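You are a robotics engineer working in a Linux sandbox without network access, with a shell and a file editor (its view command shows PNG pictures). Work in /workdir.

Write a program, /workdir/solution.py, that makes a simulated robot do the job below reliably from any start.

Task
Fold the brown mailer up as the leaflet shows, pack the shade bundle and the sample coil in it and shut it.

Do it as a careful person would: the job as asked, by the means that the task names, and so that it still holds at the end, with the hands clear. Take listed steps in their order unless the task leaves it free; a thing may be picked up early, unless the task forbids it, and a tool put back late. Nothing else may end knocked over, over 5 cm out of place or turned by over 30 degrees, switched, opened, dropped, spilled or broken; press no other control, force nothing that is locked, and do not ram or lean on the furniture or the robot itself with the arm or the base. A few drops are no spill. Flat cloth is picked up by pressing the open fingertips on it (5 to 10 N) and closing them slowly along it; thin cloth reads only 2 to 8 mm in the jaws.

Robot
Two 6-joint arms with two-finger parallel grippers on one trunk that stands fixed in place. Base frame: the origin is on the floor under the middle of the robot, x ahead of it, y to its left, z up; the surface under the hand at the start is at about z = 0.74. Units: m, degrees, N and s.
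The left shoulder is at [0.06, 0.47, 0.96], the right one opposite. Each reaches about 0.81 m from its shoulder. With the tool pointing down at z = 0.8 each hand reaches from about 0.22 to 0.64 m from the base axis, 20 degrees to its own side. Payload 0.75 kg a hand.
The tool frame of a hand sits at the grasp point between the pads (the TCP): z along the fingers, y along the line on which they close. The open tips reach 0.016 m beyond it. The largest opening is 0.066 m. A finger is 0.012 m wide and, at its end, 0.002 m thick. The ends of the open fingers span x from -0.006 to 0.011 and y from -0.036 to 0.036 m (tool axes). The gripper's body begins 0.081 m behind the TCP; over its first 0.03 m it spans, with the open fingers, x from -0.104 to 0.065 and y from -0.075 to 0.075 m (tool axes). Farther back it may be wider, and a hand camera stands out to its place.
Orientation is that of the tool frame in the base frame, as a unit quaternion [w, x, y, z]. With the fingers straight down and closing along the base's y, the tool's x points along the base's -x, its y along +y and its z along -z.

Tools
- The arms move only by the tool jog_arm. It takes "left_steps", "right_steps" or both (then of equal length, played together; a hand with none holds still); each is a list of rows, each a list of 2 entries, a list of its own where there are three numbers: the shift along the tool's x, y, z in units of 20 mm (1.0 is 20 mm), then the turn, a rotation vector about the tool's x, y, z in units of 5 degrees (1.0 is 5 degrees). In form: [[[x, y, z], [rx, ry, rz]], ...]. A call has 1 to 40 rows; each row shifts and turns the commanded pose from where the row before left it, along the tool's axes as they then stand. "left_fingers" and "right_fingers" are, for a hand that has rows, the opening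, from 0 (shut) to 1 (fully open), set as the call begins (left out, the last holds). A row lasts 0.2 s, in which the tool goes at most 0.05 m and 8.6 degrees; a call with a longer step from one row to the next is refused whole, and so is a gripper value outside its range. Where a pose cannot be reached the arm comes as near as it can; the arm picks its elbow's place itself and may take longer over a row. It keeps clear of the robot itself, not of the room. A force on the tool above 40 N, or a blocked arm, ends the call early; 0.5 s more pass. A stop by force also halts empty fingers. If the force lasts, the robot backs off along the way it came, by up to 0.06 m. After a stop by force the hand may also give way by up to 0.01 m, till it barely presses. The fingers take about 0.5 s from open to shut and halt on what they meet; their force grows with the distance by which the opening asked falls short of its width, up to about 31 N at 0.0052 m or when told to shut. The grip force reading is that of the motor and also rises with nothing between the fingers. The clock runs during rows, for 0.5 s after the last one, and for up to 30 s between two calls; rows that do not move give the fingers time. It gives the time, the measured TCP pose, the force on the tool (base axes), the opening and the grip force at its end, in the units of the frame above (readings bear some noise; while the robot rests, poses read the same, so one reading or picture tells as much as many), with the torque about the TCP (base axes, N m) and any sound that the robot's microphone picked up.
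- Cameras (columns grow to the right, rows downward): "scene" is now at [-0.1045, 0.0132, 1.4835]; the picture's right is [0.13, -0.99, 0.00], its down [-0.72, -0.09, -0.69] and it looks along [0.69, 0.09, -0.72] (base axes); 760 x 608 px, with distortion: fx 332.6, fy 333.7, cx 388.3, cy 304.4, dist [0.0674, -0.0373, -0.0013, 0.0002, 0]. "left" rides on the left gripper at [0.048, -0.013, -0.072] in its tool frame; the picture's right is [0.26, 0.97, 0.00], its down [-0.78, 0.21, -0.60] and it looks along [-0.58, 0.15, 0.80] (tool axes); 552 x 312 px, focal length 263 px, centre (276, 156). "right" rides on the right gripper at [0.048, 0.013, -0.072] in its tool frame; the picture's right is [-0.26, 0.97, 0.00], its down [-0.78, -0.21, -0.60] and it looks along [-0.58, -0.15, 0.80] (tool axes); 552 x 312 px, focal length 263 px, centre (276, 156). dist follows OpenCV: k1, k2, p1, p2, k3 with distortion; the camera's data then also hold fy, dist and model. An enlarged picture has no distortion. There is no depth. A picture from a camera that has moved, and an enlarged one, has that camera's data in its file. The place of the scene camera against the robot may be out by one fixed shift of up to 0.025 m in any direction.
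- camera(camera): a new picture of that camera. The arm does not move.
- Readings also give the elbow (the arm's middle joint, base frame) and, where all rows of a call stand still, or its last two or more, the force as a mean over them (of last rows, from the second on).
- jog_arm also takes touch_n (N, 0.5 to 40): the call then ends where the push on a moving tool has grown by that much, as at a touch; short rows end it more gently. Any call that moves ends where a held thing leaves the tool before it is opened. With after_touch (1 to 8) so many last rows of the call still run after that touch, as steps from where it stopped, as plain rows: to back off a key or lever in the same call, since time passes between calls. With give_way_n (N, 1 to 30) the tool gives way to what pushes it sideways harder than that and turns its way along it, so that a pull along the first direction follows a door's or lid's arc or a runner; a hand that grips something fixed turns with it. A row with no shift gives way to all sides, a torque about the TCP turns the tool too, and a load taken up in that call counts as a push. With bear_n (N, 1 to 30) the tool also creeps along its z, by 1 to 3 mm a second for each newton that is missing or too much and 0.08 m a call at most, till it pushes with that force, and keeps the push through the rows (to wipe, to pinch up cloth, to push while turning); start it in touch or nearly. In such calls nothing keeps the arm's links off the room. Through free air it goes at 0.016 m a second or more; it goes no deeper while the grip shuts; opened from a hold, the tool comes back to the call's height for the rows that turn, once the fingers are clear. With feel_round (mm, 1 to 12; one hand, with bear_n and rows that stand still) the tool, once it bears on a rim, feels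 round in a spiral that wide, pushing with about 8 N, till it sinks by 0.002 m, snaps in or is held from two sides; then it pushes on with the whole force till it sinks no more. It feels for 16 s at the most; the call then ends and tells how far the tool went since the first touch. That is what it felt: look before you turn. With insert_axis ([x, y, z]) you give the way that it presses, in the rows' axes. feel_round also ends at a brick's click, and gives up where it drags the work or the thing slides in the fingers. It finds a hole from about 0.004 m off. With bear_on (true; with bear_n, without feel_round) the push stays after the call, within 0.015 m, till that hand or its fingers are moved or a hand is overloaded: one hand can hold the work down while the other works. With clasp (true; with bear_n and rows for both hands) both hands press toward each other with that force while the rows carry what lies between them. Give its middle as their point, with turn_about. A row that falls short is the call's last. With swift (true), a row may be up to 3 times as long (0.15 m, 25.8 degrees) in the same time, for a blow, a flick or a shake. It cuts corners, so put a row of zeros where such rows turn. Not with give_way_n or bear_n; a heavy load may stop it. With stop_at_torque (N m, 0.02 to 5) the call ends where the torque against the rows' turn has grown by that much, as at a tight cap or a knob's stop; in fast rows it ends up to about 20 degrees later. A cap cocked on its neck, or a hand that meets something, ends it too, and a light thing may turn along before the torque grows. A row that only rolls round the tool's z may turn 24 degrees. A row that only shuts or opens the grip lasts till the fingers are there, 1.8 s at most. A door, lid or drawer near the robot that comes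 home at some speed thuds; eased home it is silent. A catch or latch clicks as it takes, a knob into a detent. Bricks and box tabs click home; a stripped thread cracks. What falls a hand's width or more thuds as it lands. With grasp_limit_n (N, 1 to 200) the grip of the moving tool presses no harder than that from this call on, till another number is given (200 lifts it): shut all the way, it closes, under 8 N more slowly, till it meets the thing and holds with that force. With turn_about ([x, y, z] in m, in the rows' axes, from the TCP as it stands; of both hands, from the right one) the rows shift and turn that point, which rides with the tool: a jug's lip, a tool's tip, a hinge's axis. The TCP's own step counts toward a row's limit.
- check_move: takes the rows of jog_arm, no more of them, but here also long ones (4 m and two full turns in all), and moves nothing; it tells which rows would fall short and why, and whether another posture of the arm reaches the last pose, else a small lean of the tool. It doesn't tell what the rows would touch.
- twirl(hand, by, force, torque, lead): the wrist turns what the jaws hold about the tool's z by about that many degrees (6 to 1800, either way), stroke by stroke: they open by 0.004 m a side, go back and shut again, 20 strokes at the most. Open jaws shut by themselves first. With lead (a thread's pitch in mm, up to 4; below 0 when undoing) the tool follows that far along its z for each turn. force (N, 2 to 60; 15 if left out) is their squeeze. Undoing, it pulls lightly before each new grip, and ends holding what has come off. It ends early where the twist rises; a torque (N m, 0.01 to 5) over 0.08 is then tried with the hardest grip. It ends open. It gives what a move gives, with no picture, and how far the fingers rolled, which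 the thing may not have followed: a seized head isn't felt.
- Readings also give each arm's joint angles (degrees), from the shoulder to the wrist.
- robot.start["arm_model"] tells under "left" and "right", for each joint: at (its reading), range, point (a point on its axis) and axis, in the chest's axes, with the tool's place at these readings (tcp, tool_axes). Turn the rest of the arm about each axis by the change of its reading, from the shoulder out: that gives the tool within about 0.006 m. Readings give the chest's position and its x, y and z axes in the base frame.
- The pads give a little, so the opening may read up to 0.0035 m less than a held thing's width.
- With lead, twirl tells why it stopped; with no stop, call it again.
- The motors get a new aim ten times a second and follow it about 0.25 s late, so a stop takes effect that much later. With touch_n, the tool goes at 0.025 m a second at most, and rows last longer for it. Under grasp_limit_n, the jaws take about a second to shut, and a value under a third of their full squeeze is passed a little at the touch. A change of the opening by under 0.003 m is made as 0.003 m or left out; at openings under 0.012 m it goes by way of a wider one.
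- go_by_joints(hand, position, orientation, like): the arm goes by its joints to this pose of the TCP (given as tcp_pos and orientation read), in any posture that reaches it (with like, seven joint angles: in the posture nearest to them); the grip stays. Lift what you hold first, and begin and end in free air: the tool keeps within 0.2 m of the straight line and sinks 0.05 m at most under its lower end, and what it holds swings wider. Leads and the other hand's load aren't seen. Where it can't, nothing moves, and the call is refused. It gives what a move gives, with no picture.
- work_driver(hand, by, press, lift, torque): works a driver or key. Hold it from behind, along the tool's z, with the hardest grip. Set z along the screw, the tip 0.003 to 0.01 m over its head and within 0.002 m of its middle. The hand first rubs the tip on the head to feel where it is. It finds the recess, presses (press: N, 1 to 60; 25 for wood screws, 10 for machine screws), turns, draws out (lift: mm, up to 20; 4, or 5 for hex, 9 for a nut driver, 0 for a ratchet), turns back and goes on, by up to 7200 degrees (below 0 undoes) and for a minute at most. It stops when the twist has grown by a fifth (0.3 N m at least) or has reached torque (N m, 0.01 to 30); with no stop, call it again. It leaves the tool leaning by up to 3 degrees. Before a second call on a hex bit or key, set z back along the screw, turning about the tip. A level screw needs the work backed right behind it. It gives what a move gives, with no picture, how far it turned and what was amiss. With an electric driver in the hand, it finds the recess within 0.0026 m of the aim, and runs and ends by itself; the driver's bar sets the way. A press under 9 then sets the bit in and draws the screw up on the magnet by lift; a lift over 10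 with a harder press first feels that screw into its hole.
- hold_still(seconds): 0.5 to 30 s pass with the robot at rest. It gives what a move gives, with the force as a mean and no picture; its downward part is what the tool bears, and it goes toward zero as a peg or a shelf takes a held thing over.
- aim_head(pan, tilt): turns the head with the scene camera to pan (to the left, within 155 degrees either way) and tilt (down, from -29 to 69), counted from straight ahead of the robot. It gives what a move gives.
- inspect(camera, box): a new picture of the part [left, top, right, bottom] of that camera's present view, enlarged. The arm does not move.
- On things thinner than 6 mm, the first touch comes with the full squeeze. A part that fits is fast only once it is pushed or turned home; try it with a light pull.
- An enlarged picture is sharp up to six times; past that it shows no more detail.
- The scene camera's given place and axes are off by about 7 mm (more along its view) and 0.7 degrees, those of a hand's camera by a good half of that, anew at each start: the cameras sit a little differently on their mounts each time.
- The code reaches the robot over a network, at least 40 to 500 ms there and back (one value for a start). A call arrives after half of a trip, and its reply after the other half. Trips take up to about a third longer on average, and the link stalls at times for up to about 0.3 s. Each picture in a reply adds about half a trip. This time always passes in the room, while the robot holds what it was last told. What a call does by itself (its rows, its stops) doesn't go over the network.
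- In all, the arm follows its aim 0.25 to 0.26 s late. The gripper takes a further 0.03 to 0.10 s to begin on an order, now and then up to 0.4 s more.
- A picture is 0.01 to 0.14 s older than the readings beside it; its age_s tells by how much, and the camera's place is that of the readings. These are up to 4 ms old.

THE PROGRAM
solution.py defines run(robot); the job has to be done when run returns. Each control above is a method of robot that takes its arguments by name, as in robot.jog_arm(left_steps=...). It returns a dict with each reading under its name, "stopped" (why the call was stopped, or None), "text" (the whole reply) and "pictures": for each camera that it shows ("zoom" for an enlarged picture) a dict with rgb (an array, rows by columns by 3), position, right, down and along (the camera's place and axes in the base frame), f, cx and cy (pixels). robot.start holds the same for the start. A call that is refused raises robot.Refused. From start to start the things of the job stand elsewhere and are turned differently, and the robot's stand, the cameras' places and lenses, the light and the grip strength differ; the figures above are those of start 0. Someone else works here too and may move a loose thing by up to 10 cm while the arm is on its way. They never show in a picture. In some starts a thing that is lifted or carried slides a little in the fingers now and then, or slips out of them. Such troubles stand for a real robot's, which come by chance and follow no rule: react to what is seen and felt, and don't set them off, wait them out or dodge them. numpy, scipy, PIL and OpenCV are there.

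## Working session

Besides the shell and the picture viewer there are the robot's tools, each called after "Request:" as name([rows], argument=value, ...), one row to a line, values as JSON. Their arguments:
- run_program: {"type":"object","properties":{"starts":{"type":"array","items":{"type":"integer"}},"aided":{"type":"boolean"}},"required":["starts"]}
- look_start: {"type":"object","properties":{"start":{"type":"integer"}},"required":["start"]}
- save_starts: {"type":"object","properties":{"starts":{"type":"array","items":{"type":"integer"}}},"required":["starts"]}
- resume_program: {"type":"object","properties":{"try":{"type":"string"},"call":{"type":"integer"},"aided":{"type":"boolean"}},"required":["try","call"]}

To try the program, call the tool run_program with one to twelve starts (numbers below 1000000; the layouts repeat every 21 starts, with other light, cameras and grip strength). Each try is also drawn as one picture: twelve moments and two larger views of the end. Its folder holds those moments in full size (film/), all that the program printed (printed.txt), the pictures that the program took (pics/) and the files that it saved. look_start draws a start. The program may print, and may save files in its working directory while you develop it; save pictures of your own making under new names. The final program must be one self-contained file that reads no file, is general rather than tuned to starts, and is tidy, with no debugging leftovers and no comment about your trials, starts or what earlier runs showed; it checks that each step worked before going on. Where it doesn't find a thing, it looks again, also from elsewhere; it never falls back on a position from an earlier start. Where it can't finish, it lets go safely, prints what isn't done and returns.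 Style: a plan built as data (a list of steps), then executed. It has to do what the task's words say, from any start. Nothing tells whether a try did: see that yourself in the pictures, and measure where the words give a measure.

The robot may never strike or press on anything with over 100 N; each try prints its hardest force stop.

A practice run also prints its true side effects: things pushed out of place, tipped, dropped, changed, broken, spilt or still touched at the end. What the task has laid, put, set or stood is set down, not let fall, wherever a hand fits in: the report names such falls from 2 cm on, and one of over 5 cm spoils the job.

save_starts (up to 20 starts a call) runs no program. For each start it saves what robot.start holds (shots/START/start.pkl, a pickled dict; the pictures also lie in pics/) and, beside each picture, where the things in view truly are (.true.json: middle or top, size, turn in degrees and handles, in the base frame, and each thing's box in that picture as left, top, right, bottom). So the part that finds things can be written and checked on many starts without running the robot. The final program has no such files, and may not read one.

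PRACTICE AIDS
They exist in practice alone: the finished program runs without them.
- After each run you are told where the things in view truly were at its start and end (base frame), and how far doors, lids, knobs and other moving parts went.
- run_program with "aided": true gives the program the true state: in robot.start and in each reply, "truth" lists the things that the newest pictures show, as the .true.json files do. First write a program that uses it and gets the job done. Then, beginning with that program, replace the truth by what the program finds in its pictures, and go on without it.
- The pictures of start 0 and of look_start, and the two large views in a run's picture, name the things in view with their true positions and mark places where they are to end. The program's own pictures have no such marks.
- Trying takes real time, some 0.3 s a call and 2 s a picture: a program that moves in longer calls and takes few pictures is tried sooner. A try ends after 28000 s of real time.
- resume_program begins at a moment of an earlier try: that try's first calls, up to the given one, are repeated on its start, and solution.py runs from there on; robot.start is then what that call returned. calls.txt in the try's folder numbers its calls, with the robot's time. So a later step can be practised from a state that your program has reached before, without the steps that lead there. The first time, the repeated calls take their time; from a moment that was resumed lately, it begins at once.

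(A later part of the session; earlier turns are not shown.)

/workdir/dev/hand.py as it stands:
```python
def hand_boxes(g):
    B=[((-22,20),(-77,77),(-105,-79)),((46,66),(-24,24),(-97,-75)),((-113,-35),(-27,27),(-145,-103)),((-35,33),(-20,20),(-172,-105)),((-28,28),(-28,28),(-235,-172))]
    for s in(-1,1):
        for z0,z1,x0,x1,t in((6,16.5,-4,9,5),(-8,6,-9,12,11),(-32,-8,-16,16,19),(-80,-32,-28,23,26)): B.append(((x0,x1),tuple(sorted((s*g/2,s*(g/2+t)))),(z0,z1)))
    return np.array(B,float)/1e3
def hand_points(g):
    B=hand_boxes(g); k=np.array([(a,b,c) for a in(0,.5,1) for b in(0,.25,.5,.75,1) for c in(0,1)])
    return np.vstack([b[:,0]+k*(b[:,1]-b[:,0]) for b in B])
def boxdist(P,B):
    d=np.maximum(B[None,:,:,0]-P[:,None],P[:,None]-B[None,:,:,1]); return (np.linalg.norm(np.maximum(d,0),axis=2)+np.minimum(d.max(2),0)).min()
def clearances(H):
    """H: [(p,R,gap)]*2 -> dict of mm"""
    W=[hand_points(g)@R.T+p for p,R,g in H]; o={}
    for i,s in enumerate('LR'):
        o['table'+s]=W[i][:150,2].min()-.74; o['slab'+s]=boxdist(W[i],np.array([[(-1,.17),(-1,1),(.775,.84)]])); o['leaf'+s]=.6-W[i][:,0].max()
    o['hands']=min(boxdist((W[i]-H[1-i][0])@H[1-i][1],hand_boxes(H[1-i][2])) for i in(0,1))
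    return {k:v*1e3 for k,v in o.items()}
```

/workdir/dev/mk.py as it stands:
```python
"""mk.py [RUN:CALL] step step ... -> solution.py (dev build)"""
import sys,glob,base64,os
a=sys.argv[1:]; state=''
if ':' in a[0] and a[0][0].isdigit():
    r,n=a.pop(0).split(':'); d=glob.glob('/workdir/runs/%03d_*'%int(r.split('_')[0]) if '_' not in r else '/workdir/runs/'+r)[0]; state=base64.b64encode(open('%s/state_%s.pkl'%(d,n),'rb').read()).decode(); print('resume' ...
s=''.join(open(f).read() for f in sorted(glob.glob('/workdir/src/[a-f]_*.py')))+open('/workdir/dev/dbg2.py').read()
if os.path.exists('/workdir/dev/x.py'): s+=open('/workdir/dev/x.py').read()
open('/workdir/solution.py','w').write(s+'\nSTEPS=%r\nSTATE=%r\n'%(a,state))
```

```bash
cd /workdir; cat src/f_steps.py
```

```text
# ---------------------------------------------------------------- steps

# Fingertip place, lean, tilt and camera side of the left hand for its pictures of the blank; the right hand mirrors them.
VIEWPOINTS = [((.36, .05, .88), (0, 1), 0, (-1, 0, 0)), ((.36, .02, .81), (0, 1), 10, (0, -1, 0)),
              ((.37, .04, .81), (0, 1), 10, (1, 0, 0)), ((.33, .04, .81), (0, 1), 10, (0, 1, 0)),
              ((.37, .04, .80), (0, 1), 42, (0, -1, 0)), ((.33, .12, .81), (1, 1), 30, (-1, 0, 0))]


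def calibrate(job):
    shots = []
    for arm in (job.left, job.right):
        mirror = np.array([1, arm.sign, 1])
        for place, lean, tilt, face in VIEWPOINTS:
            job.rig.swing({arm: (place * mirror, tool(lean * mirror[:2], tilt, face * mirror))}, {arm: 1})
            job.rig.grip({arm: 1})
            shots.append(job.shoot(arm))
        job.park(arm)
    job.shots = shots
    job.mailer, job.mounts, misses = fit_hands(shots, job.mailer, job.doubt)
    print('cal', len(misses), np.percentile(misses, [50, 90]), [np.degrees(job.mounts[s][0]) for s in SIDES])
    for arm in (job.left, job.right):
        arm.planned = arm.planned + job.mounts[arm.side][0] - arm.bias
        arm.bias = job.mounts[arm.side][0]


def between(a, b, share, pivot=(0, 45)):
    """The mailer a share of the way from place a to place b, turning about a point of its own."""
    yaw = a['yaw'] + share * wrap(b['yaw'] - a['yaw'])
    place = a.at(*pivot) + share * (b.at(*pivot) - a.at(*pivot)) - turn(UP * np.radians(yaw)) @ [*pivot, 0] / 1e3
    return a.changed({'x': place[0], 'y': place[1], 'yaw': yaw})


def slide_blank(job, goal):
    """Presses both shut hands on the flat blank and slides it as far toward the goal as they reach."""
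    spots = np.array([(x, y, 0) for x in range(-195, 196, 15) for y in range(-85, 240, 15)
                      if abs(y) < 30 or abs(x) < 62 or abs(x) < 76 and y < 190], float)
    path = [between(job.mailer, goal, share) for share in np.linspace(0, 1, 13)]
    places = np.array([m.at(0, 0) + spots @ m.axes.T / 1e3 for m in path])
    fine = [(places[..., 0] > .27) & (np.linalg.norm(places[..., :2] - [.06, .47 * s], axis=2) < .57)
            & (places[..., 1] * s > -.05) for s in (1, -1)]
    apart = places[:, :, None] - places[:, None]
    pairs = fine[0][:, :, None] & fine[1][:, None] & (apart[..., 1] > .12) & (np.linalg.norm(apart, axis=3) > .16)
    reach = np.cumprod(pairs, 0).sum(0)
    if reach.max() < 2:
        raise Trouble('the blank is out of reach')
    offcentre = np.linalg.norm(spots - [0, 45, 0], axis=1) ** 2
    stance = np.minimum(np.linalg.norm(apart[0], axis=2), .24) - (offcentre[:, None] + offcentre) / 1e6
    best = np.unravel_index(np.argmax(reach + 20 * stance * (reach > 1)), reach.shape)
    ways, above = {}, {}
    for arm, spot in zip((job.left, job.right), best):
        R, track = tool((0, arm.sign), 15, (0, -arm.sign, 0)), places[:reach[best], spot] + UP * .004
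        drag = [(p, R, 2.5 * unit(p - before + 1e-6) - 5 * UP) for before, p in zip(track, track[1:])]
        arm.point, above[arm] = TIP, (track[0] + UP * .06, R)
        ways[arm] = [(track[0] + UP * .01, R), (track[0], R, -5 * UP), *drag, (track[-1] + UP * .005, R), (track[-1] + UP * .08, R)]
    job.rig.swing(above, {job.left: 0, job.right: 0})
    job.rig.move(ways, step=.012)
    job.mailer = path[reach[best] - 1]


def lay_crosswise(job):
    side = 1 if abs(wrap(job.mailer['yaw'])) <= 91 else -1
    goal = Mailer(WORK_X, -.045 * side, 90 - 90 * side)
    for _ in range(4):
        slide_blank(job, goal)
        job.park()
        job.look()
        if abs(wrap(goal['yaw'] - job.mailer['yaw'])) < 6 and np.linalg.norm(goal.at(0, 45) - job.mailer.at(0, 45)) < .012:
            return


def press(job, arm, spot, R, force, aside=0):
    """Sets shut fingertips on a spot of the mailer, coming down aside of it, and leaves them pressing there."""
    arm.point = TIP
    job.rig.swing({arm: (spot + aside + UP * .1, R)}, {arm: 0})
    job.rig.move({arm: [(spot + aside + UP * .01, R), (spot + UP * .006, R), (spot, R), (spot, R, force)]}, step=.015)


def withdraw(job, *arms):
    """Takes the force off and draws the hands back along their fingers, then upward."""
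    ways = {}
    for arm in arms:
        p, R = arm.aim
        ways[arm] = [(p, R), (p - R[:, 2] * .03, R), (p - R[:, 2] * .05 + UP * max(.02, TABLE + .09 - p[2]), R)]
    job.rig.move(ways)


def pry(job, arm, crease, length, face, top=40):
    """Presses a finger pad against a flat panel's edge and lifts it by friction until its crease takes a set."""
    R, out = tool(crease.out, 5, face), crease.out
    arm.finger(R, out, .055)
    job.rig.swing({arm: (crease.at(0, length + 12, 40), R)}, {arm: .055 / .066})
    job.rig.move({arm: [(crease.at(0, length + 10, 10), R), (crease.at(0, length + 8), R), (crease.at(0, length + 8), R, -6 * UP),
                        (crease.at(0, length), R, -5 * UP - 6 * out), (crease.at(0, length), R, -7 * UP - 12 * out)]}, .008, pause=2)
    lift = [(crease.at(t, length), crease.turned(np.clip(t - 4, 0, top - 10)) @ R, crease.way(t, -11, 4)) for t in range(5, top + 1, 5)]
    job.rig.move({arm: lift}, .004)
    held = np.linalg.norm(arm.tip - crease.point) > (length - 5) / 1e3
    job.rig.move({arm: [(arm.aim[0], arm.aim[1]), (crease.at(top, length + 25), R)]})
    return held


def bend(job, arm, crease, R, arc, seconds):
    """Pushes a wall through an arc of (angle, force), harder if it falls short, and holds it so that the crease sets."""
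    job.rig.move({arm: [(crease.at(t, 47, -3), R, crease.way(t, 0, force)) for t, force in arc]}, .01, pause=2)
    top, force = arc[-1]
    while crease.angle(arm.tip) < top - 7 and force < 27:
        force += 3
        job.rig.move({arm: [(crease.at(top, 47, -3), R, crease.way(top, 0, force))]}, pause=2)
    job.rig.call('hold_still', seconds=seconds)
    job.rig.move({arm: [(crease.at(t, 47, -3), R) for t in (125, 100, 66)]})


def raise_front(job):
    m = job.mailer
    holder, worker = job.toward(m.way(0, 1))
    near = -25 * holder.sign
    press(job, holder, m.at(near, 25, 3), tool(m.way(0, 1), 42, m.way(0, -1)), m.way(0, -5, -22))
    print(pry(job, worker, Crease(m.at(near, -51.5), m.way(0, -1)), 57.2, m.way(near, 0)))
    crease = Crease(m.at(near, -51.5, 1.4), m.way(0, -1))
    R = tool(crease.out, 35, m.way(near, 0))
    worker.point = TIP
    job.rig.move({worker: [(crease.at(0, 75, 25), R), (crease.at(0, 70, 1.5), R), (crease.at(2, 52), R)]}, .012, grip={worker: 0})
    bend(job, worker, crease, R, ((30, 2), (60, 4), (90, 6), (115, 8), (142, 12)), 20)
    job.rig.move({worker: [(crease.at(66, 110), R)]})
    withdraw(job, holder)


def raise_back(job):
    m = job.mailer
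    worker, holder = job.toward(m.way(0, 1))
    crease, face = Crease(m.at(0, 51.5, 1.4), m.way(0, 1)), m.way(-worker.sign, 0)
    press(job, holder, m.at(0, -17, 3), tool(-crease.out, 22, crease.out), m.way(0, 5, -22), m.way(0, .025))
    print(pry(job, worker, Crease(m.at(0, 210), crease.out), 53.5, face))

    def pinch(angle, slope, radius):
        return crease.at(angle, radius) + crease.way(slope, .0415, 0), tool(crease.out, 90 - slope, face)
    R = tool(crease.out, 42, face)
    worker.finger(R, crease.out, .024)
    job.rig.move({worker: [(m.at(0, 278, 25), R), (m.at(0, 272, 2), R)]}, grip={worker: .024 / .066})
    job.rig.move({worker: [(m.at(0, 252, 3), R), (m.at(0, 248, 20), R), pinch(8, 48, 158.5)]}, .01)
    worker.point = TIP
    job.rig.move({worker: [pinch(8, 48, 158.5)]}, .005, grip={worker: 0}, pause=3)
    job.rig.move({worker: [pinch(a, np.interp(a, (45, 105), (50, 82)), np.interp(a, (0, 30), (158.5, 152))) for a in range(15, 106, 10)]
                  + [pinch(a, np.interp(a, (50, 105), (58, 82)), 153) for a in (85, 68, 50)]}, .015)
    job.rig.move({worker: [pinch(50, 58, 153), (m.at(0, 205, 190), worker.aim[1])]}, grip={worker: .5})


def raise_back2(job):
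    m = job.mailer
    worker, holder = job.toward(m.way(0, 1))
    crease = Crease(m.at(0, 51.5, 1.4), m.way(0, 1))
    R = tool(crease.out, 44, -crease.out)
    job.rig.swing({worker: (m.at(0, 250, 170), R)}, {worker: 0})
    job.rig.move({worker: [(m.at(0, 240, 12), R), (m.at(0, 135, 12), R)]})
    bend(job, worker, crease, R, ((65, 4), (90, 7), (112, 11), (130, 16), (141, 19), (152, 24)), 30)
    job.rig.move({worker: [(m.at(0, 135, 15), R), (m.at(0, 245, 15), R), (m.at(0, 255, 150), R)]})
    withdraw(job, holder)


def pinch_front(job, arm, x, lean):
    """Takes the front wall between the fingers from above, x mm from its middle, and holds it upright."""
    m = job.mailer
    side = m.way(-arm.sign, 0)
    R, arm.point = tool(side, lean, -side), TIP
    spot = m.at(x, -51.5 - 36 * cos(m['front']), 2 + 36 * sin(m['front']))
    job.rig.swing({arm: (spot - R[:, 2] * .035 + UP * .06, R)}, {arm: .7})
    job.rig.move({arm: [(spot - R[:, 2] * .035, R), (spot, R)]}, .015)
    job.rig.grip({arm: 0})
    job.rig.move({arm: [(m.at(x, -51.5, 38), R)]})


def let_go(job, arm):
    job.rig.move({arm: [arm.aim]}, grip={arm: .5}, pause=2)
    withdraw(job, arm)


def carry_box(job, arm, goal):
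    m, (p, R) = job.mailer, arm.aim
    path = [between(m, goal, share, (0, 0)) for share in np.linspace(0, 1, 7)]
    way = [(k.at(*(p - m.at(0, 0)) @ m.axes * 1e3) + UP * .004, k.axes @ m.axes.T @ R) for k in path]
    job.rig.move({arm: way + [(way[-1][0] - UP * .004, way[-1][1])]}, .015)
    job.mailer = path[-1]


def face_robot(job):
    arm = job.toward(job.mailer.way(0, -1))[0]
    pinch_front(job, arm, 28 * arm.sign, 0)
    carry_box(job, arm, Mailer(BOX_X, 0, -90))
    let_go(job, arm)


def hold_box(job, arm):
    pinch_front(job, arm, -42 * arm.sign, 33)
    bear_down(job, arm)


def bear_down(job, arm):
    p, R = arm.aim
    job.rig.move({arm: [(p, R, -14 * UP), (p + job.mailer.way(0, -.002), R, job.mailer.way(0, -2, -14))]})


def fold_ear(job, arm, wall):
    m, s = job.mailer, -arm.sign
    y, start = -1 if wall == 'front' else 1, m[f'{arm.side} {wall} ear']
    crease, side = Crease(m.at(90 * s, 51.5 * y, 1.4), m.way(0, y)), m.way(s, 0)
    slope, way = 86 if wall == 'front' else 89, []
    for t in [start - 35, *np.linspace(start, 152, 7)]:
        height, radius, tilt = np.interp(t, (-40, 0, 60), (28, 22, 15)), 37 if t >= start else 43, np.interp(t, (-40, 30), (50, 44))
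        lean = side * cos(t / 10) - m.way(0, max(y, -.5)) * sin(t / 10)
        way.append((crease.at(slope, height, radius * sin(t)) + side * radius * cos(t) / 1e3, tool(lean, tilt, m.way(0, np.clip(t / 200, 0, .6) if y > 0 else 0) - lean),
                    np.clip(t / 60, 0, 2.5) * (crease.way(slope, 0, cos(t)) - side * sin(t))))
    arm.point = TIP
    p, R, _ = way[0]
    job.rig.swing({arm: (p + side * .06 + UP * .06, R)}, {arm: 0})
    job.rig.move({arm: [(p + side * .05, R), way[0]]})
    job.rig.move({arm: way[1:]}, .01, pause=15)
    job.rig.move({arm: [w[:2] for w in way[-2:-5:-1]] + [(way[-4][0] + side * .06 + UP * .02, way[-4][1])]})


def right_back(job, arm):
    """Nudges the back wall upright from behind."""
    m, s = job.mailer, -arm.sign
    R = tool(m.way(s, 0), 50, m.way(-s, 0))
    job.rig.move({arm: [(m.at(160 * s, 78, 28), R), (m.at(76 * s, 72, 26), R), (m.at(76 * s, 58, 26), R),
                        (m.at(76 * s, 53, 26), R, m.way(0, -5))]}, .015, pause=3)
    job.rig.move({arm: [(m.at(76 * s, 70, 26), R), (m.at(160 * s, 76, 28), R), (m.at(190 * s, 50, 70), R)]})


def ears(job, arm):
    fold_ear(job, arm, 'front')
    fold_ear(job, arm, 'back')


def lift_side(job, arm):
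    """Tips the mailer up by its front wall so that the other hand's fingertips get under the flat side wall."""
    m, s, holder = job.mailer, -arm.sign, job.other(arm)
    R, arm.point, grasp = tool(m.way(s, 0), 42, m.way(0, -1)), TIP, holder.aim
    job.rig.swing({arm: (m.at(235 * s, 0, 70), R)}, {arm: 0})
    job.rig.move({arm: [(m.at(235 * s, 0, 3), R)], holder: [(grasp[0] + UP * .03, grasp[1])]})
    job.rig.move({arm: [(m.at(210 * s, 0, 3), R)]})
    job.rig.move({arm: [(m.at(205 * s, 0, 12), R)], holder: [grasp]})
    bear_down(job, holder)


def roll_side(job, arm):
    """Raises the side wall, rolls it over the ears with one finger on either side, and pinches it shut."""
    m, s = job.mailer, -arm.sign
    crease, face = Crease(m.at(93.3 * s, -3, 1.4), m.way(s, 0)), m.way(0, -1)

    def spot(outer, rolled, along):
        return crease.at(outer, 59) + crease.way(outer + rolled / 2, .0068, 0) + crease.way(outer + rolled, along, -3) / 1e3

    def hand(lean):
        return turn(np.cross(UP, face) * np.radians(10 - max(lean, 0) / 4.2)) @ tool(crease.out, lean, face)
    job.rig.move({arm: [(spot(outer, rolled, 57) - crease.way(73, .015, 0), hand(42), crease.way(outer + rolled, 0, 1.5))
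                        for outer, rolled in ((20, 20), (35, 28), (45, 32))]}, .012)
    for outer, rolled, gap, lean in ((60, 38, 16, 42), (72, 44, 36, 42), (84, 52, 56, 40), (90, 66, 64, 35), (90, 84, 64, 28),
                                     (90, 103, 58, 18), (90, 122, 48, 8), (90, 140, 39, 0)):
        arm.finger(hand(lean), -crease.out, gap / 1e3)
        job.rig.move({arm: [(spot(outer, rolled, 40), hand(lean), crease.way(outer + rolled, 0, 2.5))]}, .012, grip={arm: gap / 66})
    for gap, z in ((35, 19), (31, 8), (20, 8), (9, 9)):
        arm.finger(hand(-4), crease.out, gap / 1e3)
        job.rig.move({arm: [(m.at(95.5 * s, -3, z), hand(-4))]}, .012, grip={arm: gap / 66 if gap > 10 else 0}, pause=2)
    print('gap', arm.gap)
    job.rig.grip({arm: .17})
    let_go(job, arm)


def seat_side(job, arm):
    """Presses the top of the rolled side wall until its tab is home in the slot."""
    m, s = job.mailer, -arm.sign
    R, arm.point = tool(m.way(s, 0), 3, m.way(-s, 0)), TIP
    job.rig.swing({arm: (m.at(87 * s, 0, 110), R)}, {arm: 0})
    job.rig.move({arm: [(m.at(87 * s, 0, 68), R), (m.at(87 * s, 0, 62), R), (m.at(87 * s, 0, 62), R, -26 * UP)]}, pause=4)
    withdraw(job, arm)


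def pack(job, name):
    m, (x, y, yaw), (width, floor) = job.mailer, job.things[name], {'bundle': (.041, 2.8), 'coil': (.054, 19.8)}[name]
    arm, spot = job.toward((0, y))[0], np.array([x, y, TABLE + .006])
    arm.point = TIP
    goal = m.way(arm.sign, 0) if name == 'bundle' else m.way(0, 1)
    face = np.array([cos(yaw), sin(yaw), 0]) if name == 'bundle' else goal
    face = face * np.sign(face @ goal)
    for tilt in range(0, 30, 3):
        R = tool(arm.chain.points[0] - spot, tilt, face)
        if arm.chain.posture(spot - R @ TIP - UP * .02, R) is not None:
            break
    print(tilt)
    job.rig.swing({arm: (spot + UP * .07, R)}, {arm: 1})
    job.rig.move({arm: [(spot, R)]}, .015)
    job.rig.grip({arm: 0}, 14)
    print(arm.gap)
    job.rig.move({arm: [(spot + UP * .03, R)]})
    R = turn(UP * np.arctan2(np.cross(face, goal)[2], face @ goal)) @ R
    job.rig.swing({arm: (m.at(-160 * arm.sign, -2, 85), R)})
    job.rig.move({arm: [(m.at(0, -2, 85), R), (m.at(0, -2, floor + 16), R)]})
    job.rig.move({arm: [(m.at(0, -2, floor + 6), R, -2 * UP)]}, .005)
    job.rig.grip({arm: (arm.gap + .008) / .066})
    job.rig.move({arm: [(m.at(0, -2, 110), R)]})
    job.park(arm)


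def fold_tuck(job, arm):
    """Takes the tuck flap by its side edge and rolls it over."""
    s = -arm.sign

    def hold(lid, tuck, x=50):
        m = job.mailer.changed({'lid': lid, 'tuck': tuck})
        return m.on('tuck', x * s, 238), pointing(m.along('tuck', -s, -.1), m.along('tuck', 0, 1))
    lid, tuck, arm.point = job.mailer['lid'], job.mailer['tuck'], TIP
    job.rig.swing({arm: hold(lid, tuck, 150)}, {arm: .7})
    job.rig.move({arm: [hold(lid, tuck)]})
    job.rig.grip({arm: 0})
    job.rig.move({arm: [hold(lid + t / 20, t) for t in range(15, 121, 15)]}, pause=25)
    job.rig.move({arm: [hold(lid + t / 20, t) for t in (90, 62)]})
    job.rig.move({arm: [arm.aim, hold(lid + 3, 62, 150)]}, grip={arm: .3}, pause=1)


def fold_wing(job, arm):
    """Pushes a wing over with one finger and squeezes it against the lid with the other behind."""
    s, wing, lid = -arm.sign, arm.side + ' wing', job.mailer['lid']

    def push(angle, gap, back=3):
        m = job.mailer.changed({'lid': lid + np.interp(angle, (0, 40), (0, 10)), wing: angle})
        R = pointing(m.along('lid', -s, -.45), m.along('lid', 0, 1))
        arm.finger(R, m.along('lid', 0, 0, 1), gap / 1e3)
        return m.on(wing, 119 * s, 168, -back), R
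    p, R = push(0, 0, 22)
    job.rig.swing({arm: (p - R[:, 2] * .06, R)}, {arm: 0})
    job.rig.move({arm: [(p, R), push(0, 0, 12), push(25, 0, 6), push(50, 0)]}, .012)
    for angle, gap in ((70, 30), (90, 58), (115, 50), (135, 36), (150, 25), (166, 13)):
        job.rig.move({arm: [push(angle, gap)]}, .012, grip={arm: gap / 66})
    job.rig.call('hold_still', seconds=3)
    for angle, gap in ((140, 36), (105, 60)):
        job.rig.move({arm: [push(angle, gap)]}, .012, grip={arm: gap / 66})
    p, R = push(80, 60)
    job.rig.move({arm: [(p, R), (p - R[:, 2] * .07, R)]})
```

```bash
cd /workdir; cat src/d_see.py; cat dev/dbg2.py; cat dev/x.py; cat dev/fake.py
```

```text
# ---------------------------------------------------------------- seeing


def project(camera, points):
    d = points - camera['position']
    z = np.maximum(d @ camera['along'], .01)
    x, y = d @ camera['right'] / z, d @ camera['down'] / z
    if 'dist' in camera:
        k1, k2, p1, p2, k3 = camera['dist']
        r = np.minimum(x * x + y * y, 2.5)
        s = 1 + r * (k1 + r * (k2 + r * k3))
        x, y = x * s + 2 * p1 * x * y + p2 * (r + 2 * x * x), y * s + p1 * (r + 2 * y * y) + 2 * p2 * x * y
    return np.stack([camera['cx'] + camera['f'] * x, camera['cy'] + camera.get('fy', camera['f']) * y], -1)


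def moved(camera, position, R):
    """The camera at another place, turned by R."""
    return {**camera, 'position': position, **{k: R @ camera[k] for k in ('right', 'down', 'along')}}


def sample(image, uv):
    uv = uv.astype(np.float32)
    return cv2.remap(image, uv[..., 0], uv[..., 1], cv2.INTER_LINEAR)


def find_edges(inside, clear, points, normals, reach):
    """Strength and place of the steepest fall of the image inside along each normal, within reach pixels."""
    k = np.arange(-reach - 3, reach + 4)
    uv = points[:, None] + normals[:, None] * k[None, :, None]
    v, ok = sample(inside, uv), sample(clear, uv) > .99
    fall = (v[:, :-6] + v[:, 1:-5] + v[:, 2:-4] - v[:, 4:-2] - v[:, 5:-1] - v[:, 6:]) / 3 * (ok[:, :-6] & ok[:, 6:])
    rows, best = np.arange(len(points)), np.argmax(fall * (1 - .4 * np.abs(k[3:-3]) / reach), 1)
    middle = np.clip(best, 1, 2 * reach - 1)
    a, b, c = (fall[rows, middle + j] for j in (-1, 0, 1))
    offset = middle - reach + np.clip((c - a) / (2 * (2 * b - a - c) + 1e-6), -1, 1)
    return fall[rows, best], points + normals * offset[:, None]


class Picture:
    """A picture with its camera, how warm its colours are, and where the robot's dark parts do not hide the view."""

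    def __init__(self, camera):
        self.camera = camera
        self.rgb = cv2.GaussianBlur(camera['rgb'].astype(np.float32), (0, 0), .8) + 3
        self.warm = np.log(self.rgb[..., 0] / self.rgb[..., 2])
        light = self.rgb.max(2)
        self.light = light / np.percentile(light, 75)
        dark = (self.light < .58) & (self.warm < np.percentile(self.warm[self.light > .7], 10) + .35)
        dark = cv2.morphologyEx(dark.astype(np.uint8), cv2.MORPH_OPEN, np.ones((7, 7)))
        self.clear = 1 - cv2.dilate(dark, np.ones((5, 5))).astype(np.float32)


def rim_points(spacing):
    """For each panel its corners, points along its rim, and steps of 1 mm outward from those."""
    rims = {}
    for name, (_, _, _, outline) in PANELS.items():
        corners = np.array(outline, float)
        sign = np.sign(np.sum(corners[:, 0] * np.roll(corners[:, 1], -1) - corners[:, 1] * np.roll(corners[:, 0], -1)))
        points, outward = [], []
        for a, b in zip(corners, np.roll(corners, -1, 0)):
            n = int(round(np.linalg.norm(b - a) / spacing))
            points += [a + (b - a) * (k + .5) / n for k in range(n)]
            outward += [sign * unit([b[1] - a[1], a[0] - b[0]])] * n
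        rims[name] = [np.pad(np.array(v), ((0, 0), (0, 1))) / 1e3 for v in (corners, points, outward)]
    return rims


RIMS = rim_points(5)


def faces(mailer, eye):
    """Corners of each panel, all rim points, and points 1 mm outside those, on the faces that look toward eye."""
    corners, points, beyond = [], [], []
    for name, (R, t) in mailer.frames().items():
        c, p, n = RIMS[name]
        t = t + R[:, 2] * CARD / 2 * np.sign((eye - t - R @ c[0]) @ R[:, 2])
        corners.append(c @ R.T + t)
        points.append(p @ R.T + t)
        beyond.append((p + n) @ R.T + t)
    return corners, np.vstack(points), np.vstack(beyond)


def silhouette(corners, camera):
    mask = np.zeros(camera['rgb'].shape[:2], np.uint8)
    for c in corners:
        cv2.fillPoly(mask, [np.round(np.clip(project(camera, c), -3e3, 3e3) * 8).astype(np.int32)], 1, shift=3)
    return mask


def match_outline(mailer, picture, camera, reach):
    """Which rim points of the mailer have an edge from card to table near them, where it is, and its normal."""
    corners, points, beyond = faces(mailer, camera['position'])
    uv = project(camera, points)
    normals = project(camera, beyond) - uv
    normals /= np.linalg.norm(normals, axis=1)[:, None] + 1e-9
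    outer = ~sample(silhouette(corners, camera), uv[:, None] + normals[:, None] * np.array([[2.5], [5]])).any(1)
    strength, found = find_edges(picture.warm, picture.clear, uv, normals, reach)
    good = outer & (strength > .2) & ((points - camera['position']) @ camera['along'] > .03)
    return good, found[good], normals[good]


def finger_rim():
    """Points on the outline of the open fingertips in tool axes, steps along it, and its sense."""
    a, b, k = np.array([8.2, 33.2, 16.6]), np.array([-1.9, 33, 16.4]), np.linspace(.15, .85, 6)[:, None]
    ways = np.array([[-.19, -.47, 1], b - a, [-.36, .1, -1]])
    points = np.vstack([a - (1 - k) * 12 * ways[0], a + k * ways[1], b + k * 12 * ways[2]]) / 1e3
    steps = np.repeat([unit(w) / 1e3 for w in ways], 6, 0)
    return np.vstack([points * [1, -1, 1], points]), np.vstack([steps * [1, -1, 1], steps]), np.repeat([1, -1], 18)[:, None]


def finger_shift(picture, reading):
    """By how much the open fingertips seem shifted in a hand camera's picture, in tool axes."""
    points, steps, sense = finger_rim()
    dark, shift = np.clip((.75 - picture.light) / .4, 0, 1), np.zeros(3)

    def seen(change):
        return project(picture.camera, (points + change) @ reading[1].T + reading[0])
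    for reach in (30, 20, 12, 8, 5, 3, 3):
        normals = (seen(shift + steps) - seen(shift))[:, ::-1] * [1, -1] * sense
        normals /= np.linalg.norm(normals, axis=1)[:, None]
        strength, found = find_edges(dark, np.ones_like(dark), seen(shift), normals, reach)
        shift = least_squares(lambda s: np.r_[((seen(s) - found) * normals).sum(1)[strength > .3], s / .01],
                              shift, loss='cauchy', f_scale=reach / 3, x_scale=.001).x
    return shift


class HandShot:
    """A hand camera's picture with the arm's readings at that time."""

    def __init__(self, arm, camera):
        self.arm, self.picture, self.reading, self.q = arm, Picture(camera), arm.reading, arm.q

    def camera(self, bias, shift, tilt):
        """The camera's true place, given the joints' offsets and the shift and tilt of its mount."""
        (p0, R0), (p, R) = self.reading, self.arm.corrected(self.reading, self.q, bias)
        camera, change = self.picture.camera, R @ turn(tilt) @ R0.T
        return moved(camera, p + R @ TIP + change @ (camera['position'] - p0 - R0 @ (TIP + shift)), change)


def fit_hands(shots, blank, doubt):
    """Finds the flat blank's place and each arm's joint offsets and camera mount from the hands' pictures of it."""
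    shift = {side: np.median([finger_shift(s.picture, s.reading) for s in shots if s.arm.side == side], 0) for side in SIDES}
    spread = np.r_[doubt, doubt, 150 * doubt, np.tile(np.radians([1, 1, 1.5, 2, 2, 3.5, .4, .4, .4]), 2)]

    def unpack(x):
        own = dict(zip(SIDES, (x * spread)[3:].reshape(2, 9)))
        place = {k: blank[k] + d for k, d in zip(('x', 'y', 'yaw'), x * spread)}
        return blank.changed(place), {side: (own[side][:6], shift[side], own[side][6:]) for side in SIDES}

    def misses(x):
        mailer, hands = unpack(x)
        points = faces(mailer, UP * 2)[1]
        return np.concatenate([((project(s.camera(*hands[s.arm.side]), points[good]) - found) * normals).sum(1)
                               for s, (good, found, normals) in zip(shots, matches)])
    x = np.zeros(len(spread))
    for reach in (60, 45, 30, 20, 12, 8, 5, 4):
        mailer, hands = unpack(x)
        matches = [match_outline(mailer, s.picture, s.camera(*hands[s.arm.side]), reach) for s in shots]
        x = robust_fit(misses, x, reach / 4, reach)
    return *unpack(x), np.abs(misses(x))


def robust_fit(misses, x, scale, prior, rounds=2):
    """Gauss-Newton steps on misses(x) that heed misses far over scale little; prior draws x toward zero."""
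    for _ in range(rounds):
        r = misses(x)
        J = np.column_stack([(misses(x + d) - r) / 1e-3 for d in np.eye(len(x)) * 1e-3])
        for _ in range(4):
            weight = 1 / (1 + (r / scale) ** 2)
            step = -np.linalg.solve(J.T * weight @ J + prior ** 2 * np.eye(len(x)), J.T * weight @ r + prior ** 2 * x)
            x, r = x + step, r + J @ step
    return x


import pickle,base64,traceback,copy
np.set_printoptions(precision=1,suppress=True,linewidth=200)
_LOG=globals().get('LOGFILE') or open('log.txt','w')
def print(*a):
    _LOG.write(' '.join(str(x) for x in a)+'\n'); _LOG.flush()
NAMES={'front':'front wall','back':'back wall','lid':'lid','tuck':'tuck flap'}; SHORT={'front':'F','back':'B','lid':'Lid','tuck':'T'}
for _s in SIDES:
    for _a,_b,_k in(('front ear','front ear','fe'),('back ear','back ear','be'),('outer','outer wall','o'),('top','wall top','t'),('inner','inner wall','i'),('wing','lid wing','w')):
        NAMES[_s+' '+_a]=_s+' '+_b; SHORT[_s+' '+_a]=_s[0].upper()+_k
def true_mailer(r,m):
    T={t['name']:t for t in r.get('truth',[])}; m=m or Mailer(0,0,0); c={}
    for k,n in NAMES.items():
        if 'brown mailer '+n in T: c[k]=T['brown mailer '+n]['now']
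    if 'brown mailer' in T:
        b=T['brown mailer']; c.update(x=b['centre'][0],y=b['centre'][1],yaw=b['yaw'],tilt=b['tilt'])
        if 'brown mailer right outer wall' in T and 'brown mailer left outer wall' in T:
            d=np.subtract(T['brown mailer right outer wall']['pivot'],T['brown mailer left outer wall']['pivot']); c['yaw']=np.degrees(np.arctan2(d[1],d[0]))
    return m.changed(c)
def show(m): return 'M(%.0f,%.0f,%.1f%s) '%(m['x']*1e3,m['y']*1e3,m['yaw'],' t%.0f'%m['tilt'] if m.state.get('tilt') else '')+' '.join('%s=%.0f'%(k,m[n]) for n,k in SHORT.items() if abs(m[n])>.9)
REC=[]
_call=Rig.call
def call(self,name,**k):
    r=_call(self,name,**k); self.n=getattr(self,'n',0)+1; self.last=r
    self.true=true_mailer(r,getattr(self,'true',None)) if 'truth' in r else getattr(self,'true',None)
    for t in r.get('truth',[]):
        if t['name'] in('shade bundle','sample coil'): self.job.__dict__.setdefault('true_things',{})[t['name'].split()[1]]=(*t['centre'][:2],t['yaw'],t['centre'][2],t.get('tilt'))
    if name=='jog_arm':
        for a in self.arms.values():
            rr=k.get(a.side+'_steps')
            if rr: REC.append((self.n,a.side,a.planned-a.bias,a.q,a.drift,a.chain.weight(a.planned),a.push,sum(np.abs(x).max()<1e-6 for x in rr),len(rr),a.force,a.chain.inverse(*a.command,a.q)))
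    snd=[l for l in r['text'].split('\n') if l and not l.startswith(('left_','right_','time_s','chest','head pan','taken','left joints','right joints','stops so far')) and 'times; it has' not in l]
    if snd and name not in('camera','inspect'): print('  [%d]'%self.n,' | '.join(snd)[:200])
    if name=='jog_arm' and getattr(self,'verbose',0):
        m=self.true or self.job.mailer; o=''
        for a in self.arms.values():
            if a.side+'_steps' in k: o+='%s %s e%s F%s '%(a.side[0],((a.tip-m.at(0,0))@m.axes*1e3).round().astype(int),((a.tip-a.aim[0])@m.axes*1e3).round().astype(int),(a.force@m.axes).round().astype(int))
        print('[%d]'%self.n,' '.join(o.split()),show(m))
    return r
Rig.call=call
_move=Rig.move
def move(self,ways,step=.02,grip=None,pause=0):
    if getattr(self,'verbose',0)<2: return _move(self,ways,step,grip,pause)
    for i in range(min(len(w) for w in ways.values())): _move(self,{a:[w[i]] for a,w in ways.items()},step,grip if i==0 else None)
Rig.move=move
def snap(job,w=150,at=(0,20,30)):
    c=job.scene; u,v=project(c,job.mailer.at(*at)[None])[0]
    return job.rig.call('inspect',camera='scene',box=[int(u-w/2),int(v-w*.4),int(u+w/2),int(v+w*.4)])
class AidedJob(Job):
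    doubt=.0005
    def look(self):
        self.scene=self.rig.call('camera',camera='scene')['pictures']['scene'] if not hasattr(self,'scene') else self.scene
        if self.mailer: snap(self,230)
        self.mailer=self.rig.true; print('[%d] look'%self.rig.n,show(self.mailer))
def items(job):
    job.rig.call('camera',camera='scene'); job.things={k:v[:3] for k,v in job.true_things.items()}; m=job.rig.true; print({k:(((np.array([*v[:2],v[3]])-m.at(0,0))@m.axes*1e3).round(),v[2],v[4]) for k,v in job.true_things.items()})
def begin(job):
    job.park(); job.rig.anchor(job.left); job.rig.anchor(job.right); job.rig.call('aim_head',pan=0,tilt=55); job.look()
def save(job,i):
    robot=job.rig.robot; job.rig.robot=None; shots=job.__dict__.pop('shots',None); last=job.rig.__dict__.pop('last',None)
    if shots: pickle.dump([(s.arm.side,s.picture.camera,s.reading,s.q) for s in shots],open('shots.pkl','wb'))
    plain=lambda o,skip:{k:v for k,v in vars(o).items() if k not in skip}
    d=dict(job=plain(job,('rig','left','right','mailer')),mailer=job.mailer and job.mailer.state,true=job.rig.true and job.rig.true.state,n=job.rig.n,arms={s:plain(a,('chain',)) for s,a in job.rig.arms.items()},chains={s:vars(a.chain) for s,a in job.rig.arms.items()})
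    d['job']={k:({**v,'rgb':None} if k=='scene' else v) for k,v in d['job'].items()}
    pickle.dump(d,open('state_%s.pkl'%i,'wb')); job.rig.robot=robot
def load(job,d):
    vars(job).update(d['job']); job.mailer=Mailer(0,0,0,d['mailer']); job.rig.n=d['n']; job.rig.true=d['true'] and Mailer(0,0,0,d['true'])
    for s,a in job.rig.arms.items(): vars(a).update(d['arms'][s]); vars(a.chain).update(d['chains'][s])
def run(robot):
    job=AidedJob(robot); job.rig.job=job; job.rig.n=0; job.rig.true=None
    if STATE: load(job,pickle.loads(base64.b64decode(STATE)))
    try:
        for s in STEPS:
            job.rig.verbose=s.count('!'); s=s.strip('!'); print('==',s); eval(s if '(' in s else s+'(job)',{**globals(),'job':job}); save(job,job.rig.n); print('   saved',job.rig.n)
    except Exception: print(traceback.format_exc()[-700:])
    pickle.dump(REC,open('rec.pkl','wb'))
    if not hasattr(robot,'fake'): robot.aim_head(pan=150,tilt=0); robot.camera(camera='scene')
def tipzoom(job,arm,w=70):
    c=job.rig.call('camera',camera=arm.side)['pictures'][arm.side]; p,R=arm.reading; u,v=project(c,(p+R@arm.point)[None])[0]
    job.rig.call('inspect',camera=arm.side,box=[int(u-w/2),int(v-w*.4),int(u+w/2),int(v+w*.4)])
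def look(job): job.look()
def park(job): job.park()

def overfold(job):
    m = job.mailer
    holder, worker = job.toward(m.way(0, 1))
    near = -25 * holder.sign
    press(job, holder, m.at(near, 40, 3), tool(m.way(0, 1), 42, m.way(0, -1)), m.way(0, -5, -22))
    crease = Crease(m.at(near, -51.5,1.4), m.way(0, -1))
    R = tool(crease.out, 35, m.way(near, 0))
    worker.point = TIP
    job.rig.swing({worker:(crease.at(60,110),R)},{worker:0})
    job.rig.move({worker: [(crease.at(55, 48), R)]})
    def down(top,f): return [(crease.at(90, 45,-2), R, crease.way(90, 0, 2)), (crease.at(115, 47,-2), R, crease.way(115, 0, 6)), (crease.at(top, 48, -2), R, crease.way(top, 0, f))]
    up=[(crease.at(115, 47), R), (crease.at(62, 48,-5), R)]
    job.rig.move({worker: down(137,10)}, .01, pause=2); job.rig.move({worker: up},pause=3)
    job.rig.move({worker: down(137,10)}, .01, pause=2); job.rig.call('hold_still',seconds=30); job.rig.move({worker:[]} if 0 else {worker:[(*worker.aim,worker.push)]}); job.rig.move({worker: up},pause=3)
    job.rig.call('hold_still',seconds=30); job.rig.move({worker:[worker.aim]})
    job.rig.move({worker: (down(137,10)+up)*5},.02,pause=3)
    job.rig.call('hold_still',seconds=30); job.rig.move({worker:[worker.aim]})
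"""runs solution.py (dev build) on a kinematic stand-in; prints clearances per step. args: start [state changes as python dict]"""
import sys,os,pickle
os.makedirs('/tmp/fake',exist_ok=True); os.chdir('/tmp/fake'); LOGFILE=sys.stdout
exec(compile(open('/workdir/solution.py').read(),'solution.py','exec')); exec(open('/workdir/dev/hand.py').read())
S=pickle.load(open('/workdir/shots/%s/start.pkl'%sys.argv[1],'rb'))
class Fake:
    fake=1; start=S
    class Refused(Exception): pass
    def __getattr__(self,n): return lambda **k:{'text':'','stopped':None,'pictures':{'scene':S['pictures']['scene']}}
TR={}; MIN={}; CARDCHK=len(sys.argv)>2
GRID={n:np.vstack([RIMS[n][1],np.array([(x,y,0) for x in np.arange(-220,220,8.) for y in np.arange(-110,265,8.) if cv2.pointPolygonTest(np.array(PANELS[n][3],np.float32),(x,y),False)>0]).reshape(-1,3)/1e3]) for n in PANELS}
_row=Arm.row
def row(self,q,push):
    r=_row(self,q,push); TR.setdefault(self.side,[]).append(q)
    return r
Arm.row=row
def play(self,rows,grip,pause=0):
    for a,own in rows.items():
        for r in a.steps(own):
            if np.linalg.norm(r[0])>2.5 or np.linalg.norm(r[1])>1.72: print('LONG ROW',a.side,r)
    for a,g in grip.items(): a.opening=g; a.gap=g*.066
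    self.n+=1
    for i in range(max(1,*[len(r) for r in rows.values()])):
        Q={s:(TR[s][min(i,len(TR[s])-1)] if TR.get(s) else a.planned) for s,a in self.arms.items()}
        c=clearances([(*a.chain.forward(Q[s])[:2],a.opening*66) for s,a in self.arms.items()])
        for s,a in self.arms.items():
            c['J5'+s[0]]=np.degrees(Q[s][4]); m=np.degrees(np.minimum(Q[s]-a.chain.limits[:,0],a.chain.limits[:,1]-Q[s])); c['lim%d'%(m.argmin()+1)+s[0]]=m.min()
        m=self.job.mailer
        if m and CARDCHK:
            for name,(R,t) in m.frames().items():
                P=GRID[name]@R.T+t
                for s,a in self.arms.items():
                    p,Rt=a.chain.forward(Q[s])[:2]; c['~'+SHORT.get(name,name)+'_'+s[0]]=1e3*boxdist((P-p)@Rt,hand_boxes(a.opening*66))
        for k,v in c.items():
            if v<MIN.get(k,(1e9,))[0]: MIN[k]=(v,self.n)
    for a in self.arms.values(): a.q=a.planned-a.bias; a.reading=a.chain.forward(a.q)[:2]
    TR.clear()
Rig.play=play
def save(job,i):
    print('   ',' '.join('%s=%.0f@%d'%(k,*v) for k,v in sorted(MIN.items()) if v[0]<(40 if k=='hands' else 10 if k[0]=='~' else 25))); MIN.clear()
def look(self):
    if self.mailer is None:
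        import glob,json; T=json.load(open(glob.glob('/workdir/shots/%s/**/*scene.true.json'%sys.argv[1],recursive=True)[0]))['things']; self.mailer=true_mailer({'truth':T},None)
    self.scene=S['pictures']['scene']
AidedJob.look=look; Job.shoot=lambda s,a:None; snap=lambda *a,**k:None
fit_hands=lambda shots,m,d:(m,{s:(np.zeros(6),)*3 for s in SIDES},[0])
def assume(job,**k): job.mailer=job.mailer.changed({n.replace('_',' '):v for n,v in k.items()})
run(Fake())
```

View /workdir/start0/pics/000_scene.png

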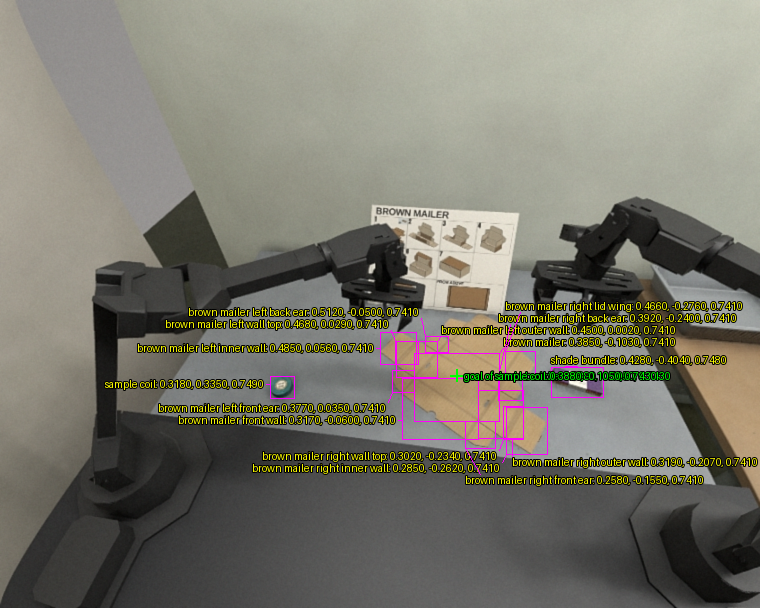

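```bash
cd /workdir; cat dev/hand.py; python3 dev/mk.py begin calibrate 'assume(job,x=.359,y=-.003,yaw=-87.6,front=88,back=88,lid=-38,left_outer=90,right_outer=90,left_top=90,right_top=90,left_inner=90,right_inner=90,left_front_ear=90,right_front_ear=90,left_back_ear=90,right_back_ear=90)' 'job.__dict__.update(things={"bundle":(.43,-.33,20),"coil":(.4,.33,0)})' 'pack(job,"bundle")' 'pack(job,"coil")' 'hold_box(job,job.left)' 'fold_tuck(job,job.right)' 'assume(job,tuck=58)' 'fold_wing(job,job.right)'; python3 dev/fake.py 2 c
```

```text
def hand_boxes(g):
    B=[((-22,20),(-77,77),(-105,-79)),((46,66),(-24,24),(-97,-75)),((-113,-35),(-27,27),(-145,-103)),((-35,33),(-20,20),(-172,-105)),((-28,28),(-28,28),(-235,-172))]
    for s in(-1,1):
        for z0,z1,x0,x1,t in((6,16.5,-4,9,5),(-8,6,-9,12,11),(-32,-8,-16,16,19),(-80,-32,-28,23,26)): B.append(((x0,x1),tuple(sorted((s*g/2,s*(g/2+t)))),(z0,z1)))
    return np.array(B,float)/1e3
def hand_points(g):
    B=hand_boxes(g); k=np.array([(a,b,c) for a in(0,.5,1) for b in(0,.25,.5,.75,1) for c in(0,1)])
    return np.vstack([b[:,0]+k*(b[:,1]-b[:,0]) for b in B])
def boxdist(P,B):
    d=np.maximum(B[None,:,:,0]-P[:,None],P[:,None]-B[None,:,:,1]); return (np.linalg.norm(np.maximum(d,0),axis=2)+np.minimum(d.max(2),0)).min()
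def clearances(H):
    """H: [(p,R,gap)]*2 -> dict of mm"""
    W=[hand_points(g)@R.T+p for p,R,g in H]; o={}
    for i,s in enumerate('LR'):
        o['table'+s]=W[i][:150,2].min()-.74; o['slab'+s]=boxdist(W[i],np.array([[(-1,.17),(-1,1),(.775,.84)]])); o['leaf'+s]=.6-W[i][:,0].max()
    o['hands']=min(boxdist((W[i]-H[1-i][0])@H[1-i][1],hand_boxes(H[1-i][2])) for i in(0,1))
    return {k:v*1e3 for k,v in o.items()}
== begin
    
   saved 4
== calibrate
Traceback (most recent call last):
  File "solution.py", line 997, in run
  File "<string>", line 1, in <module>
  File "solution.py", line 600, in calibrate
  File "solution.py", line 282, in grip
TypeError: play() got an unexpected keyword argument 'grasp_limit_n'
```

```bash
cd /workdir; sed -i 's/def play(self,rows,grip,pause=0):/def play(self,rows,grip,pause=0,**k):/' dev/fake.py; python3 dev/fake.py 2 c
```

```text
== begin
    
   saved 4
== calibrate
cal 1 [0. 0.] [array([0., 0., 0., 0., 0., 0.]), array([0., 0., 0., 0., 0., 0.])]
    
   saved 30
== assume(job,x=.359,y=-.003,yaw=-87.6,front=88,back=88,lid=-38,left_outer=90,right_outer=90,left_top=90,right_top=90,left_inner=90,right_inner=90,left_front_ear=90,right_front_ear=90,left_back_ear=90,right_back_ear=90)
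    
   saved 30
== job.__dict__.update(things={"bundle":(.43,-.33,20),"coil":(.4,.33,0)})
    
   saved 30
== pack(job,"bundle")
27
Traceback (most recent call last):
  File "solution.py", line 997, in run
  File "<string>", line 1, in <module>
  File "solution.py", line 874, in pack
  File "solution.py", line 272, in swing
  File "solution.py", line 252, in plan
  File "solution.py", line 272, in <lambda>
  File "solution.py", line 191, in swing
Trouble: the right arm cannot reach its place
```

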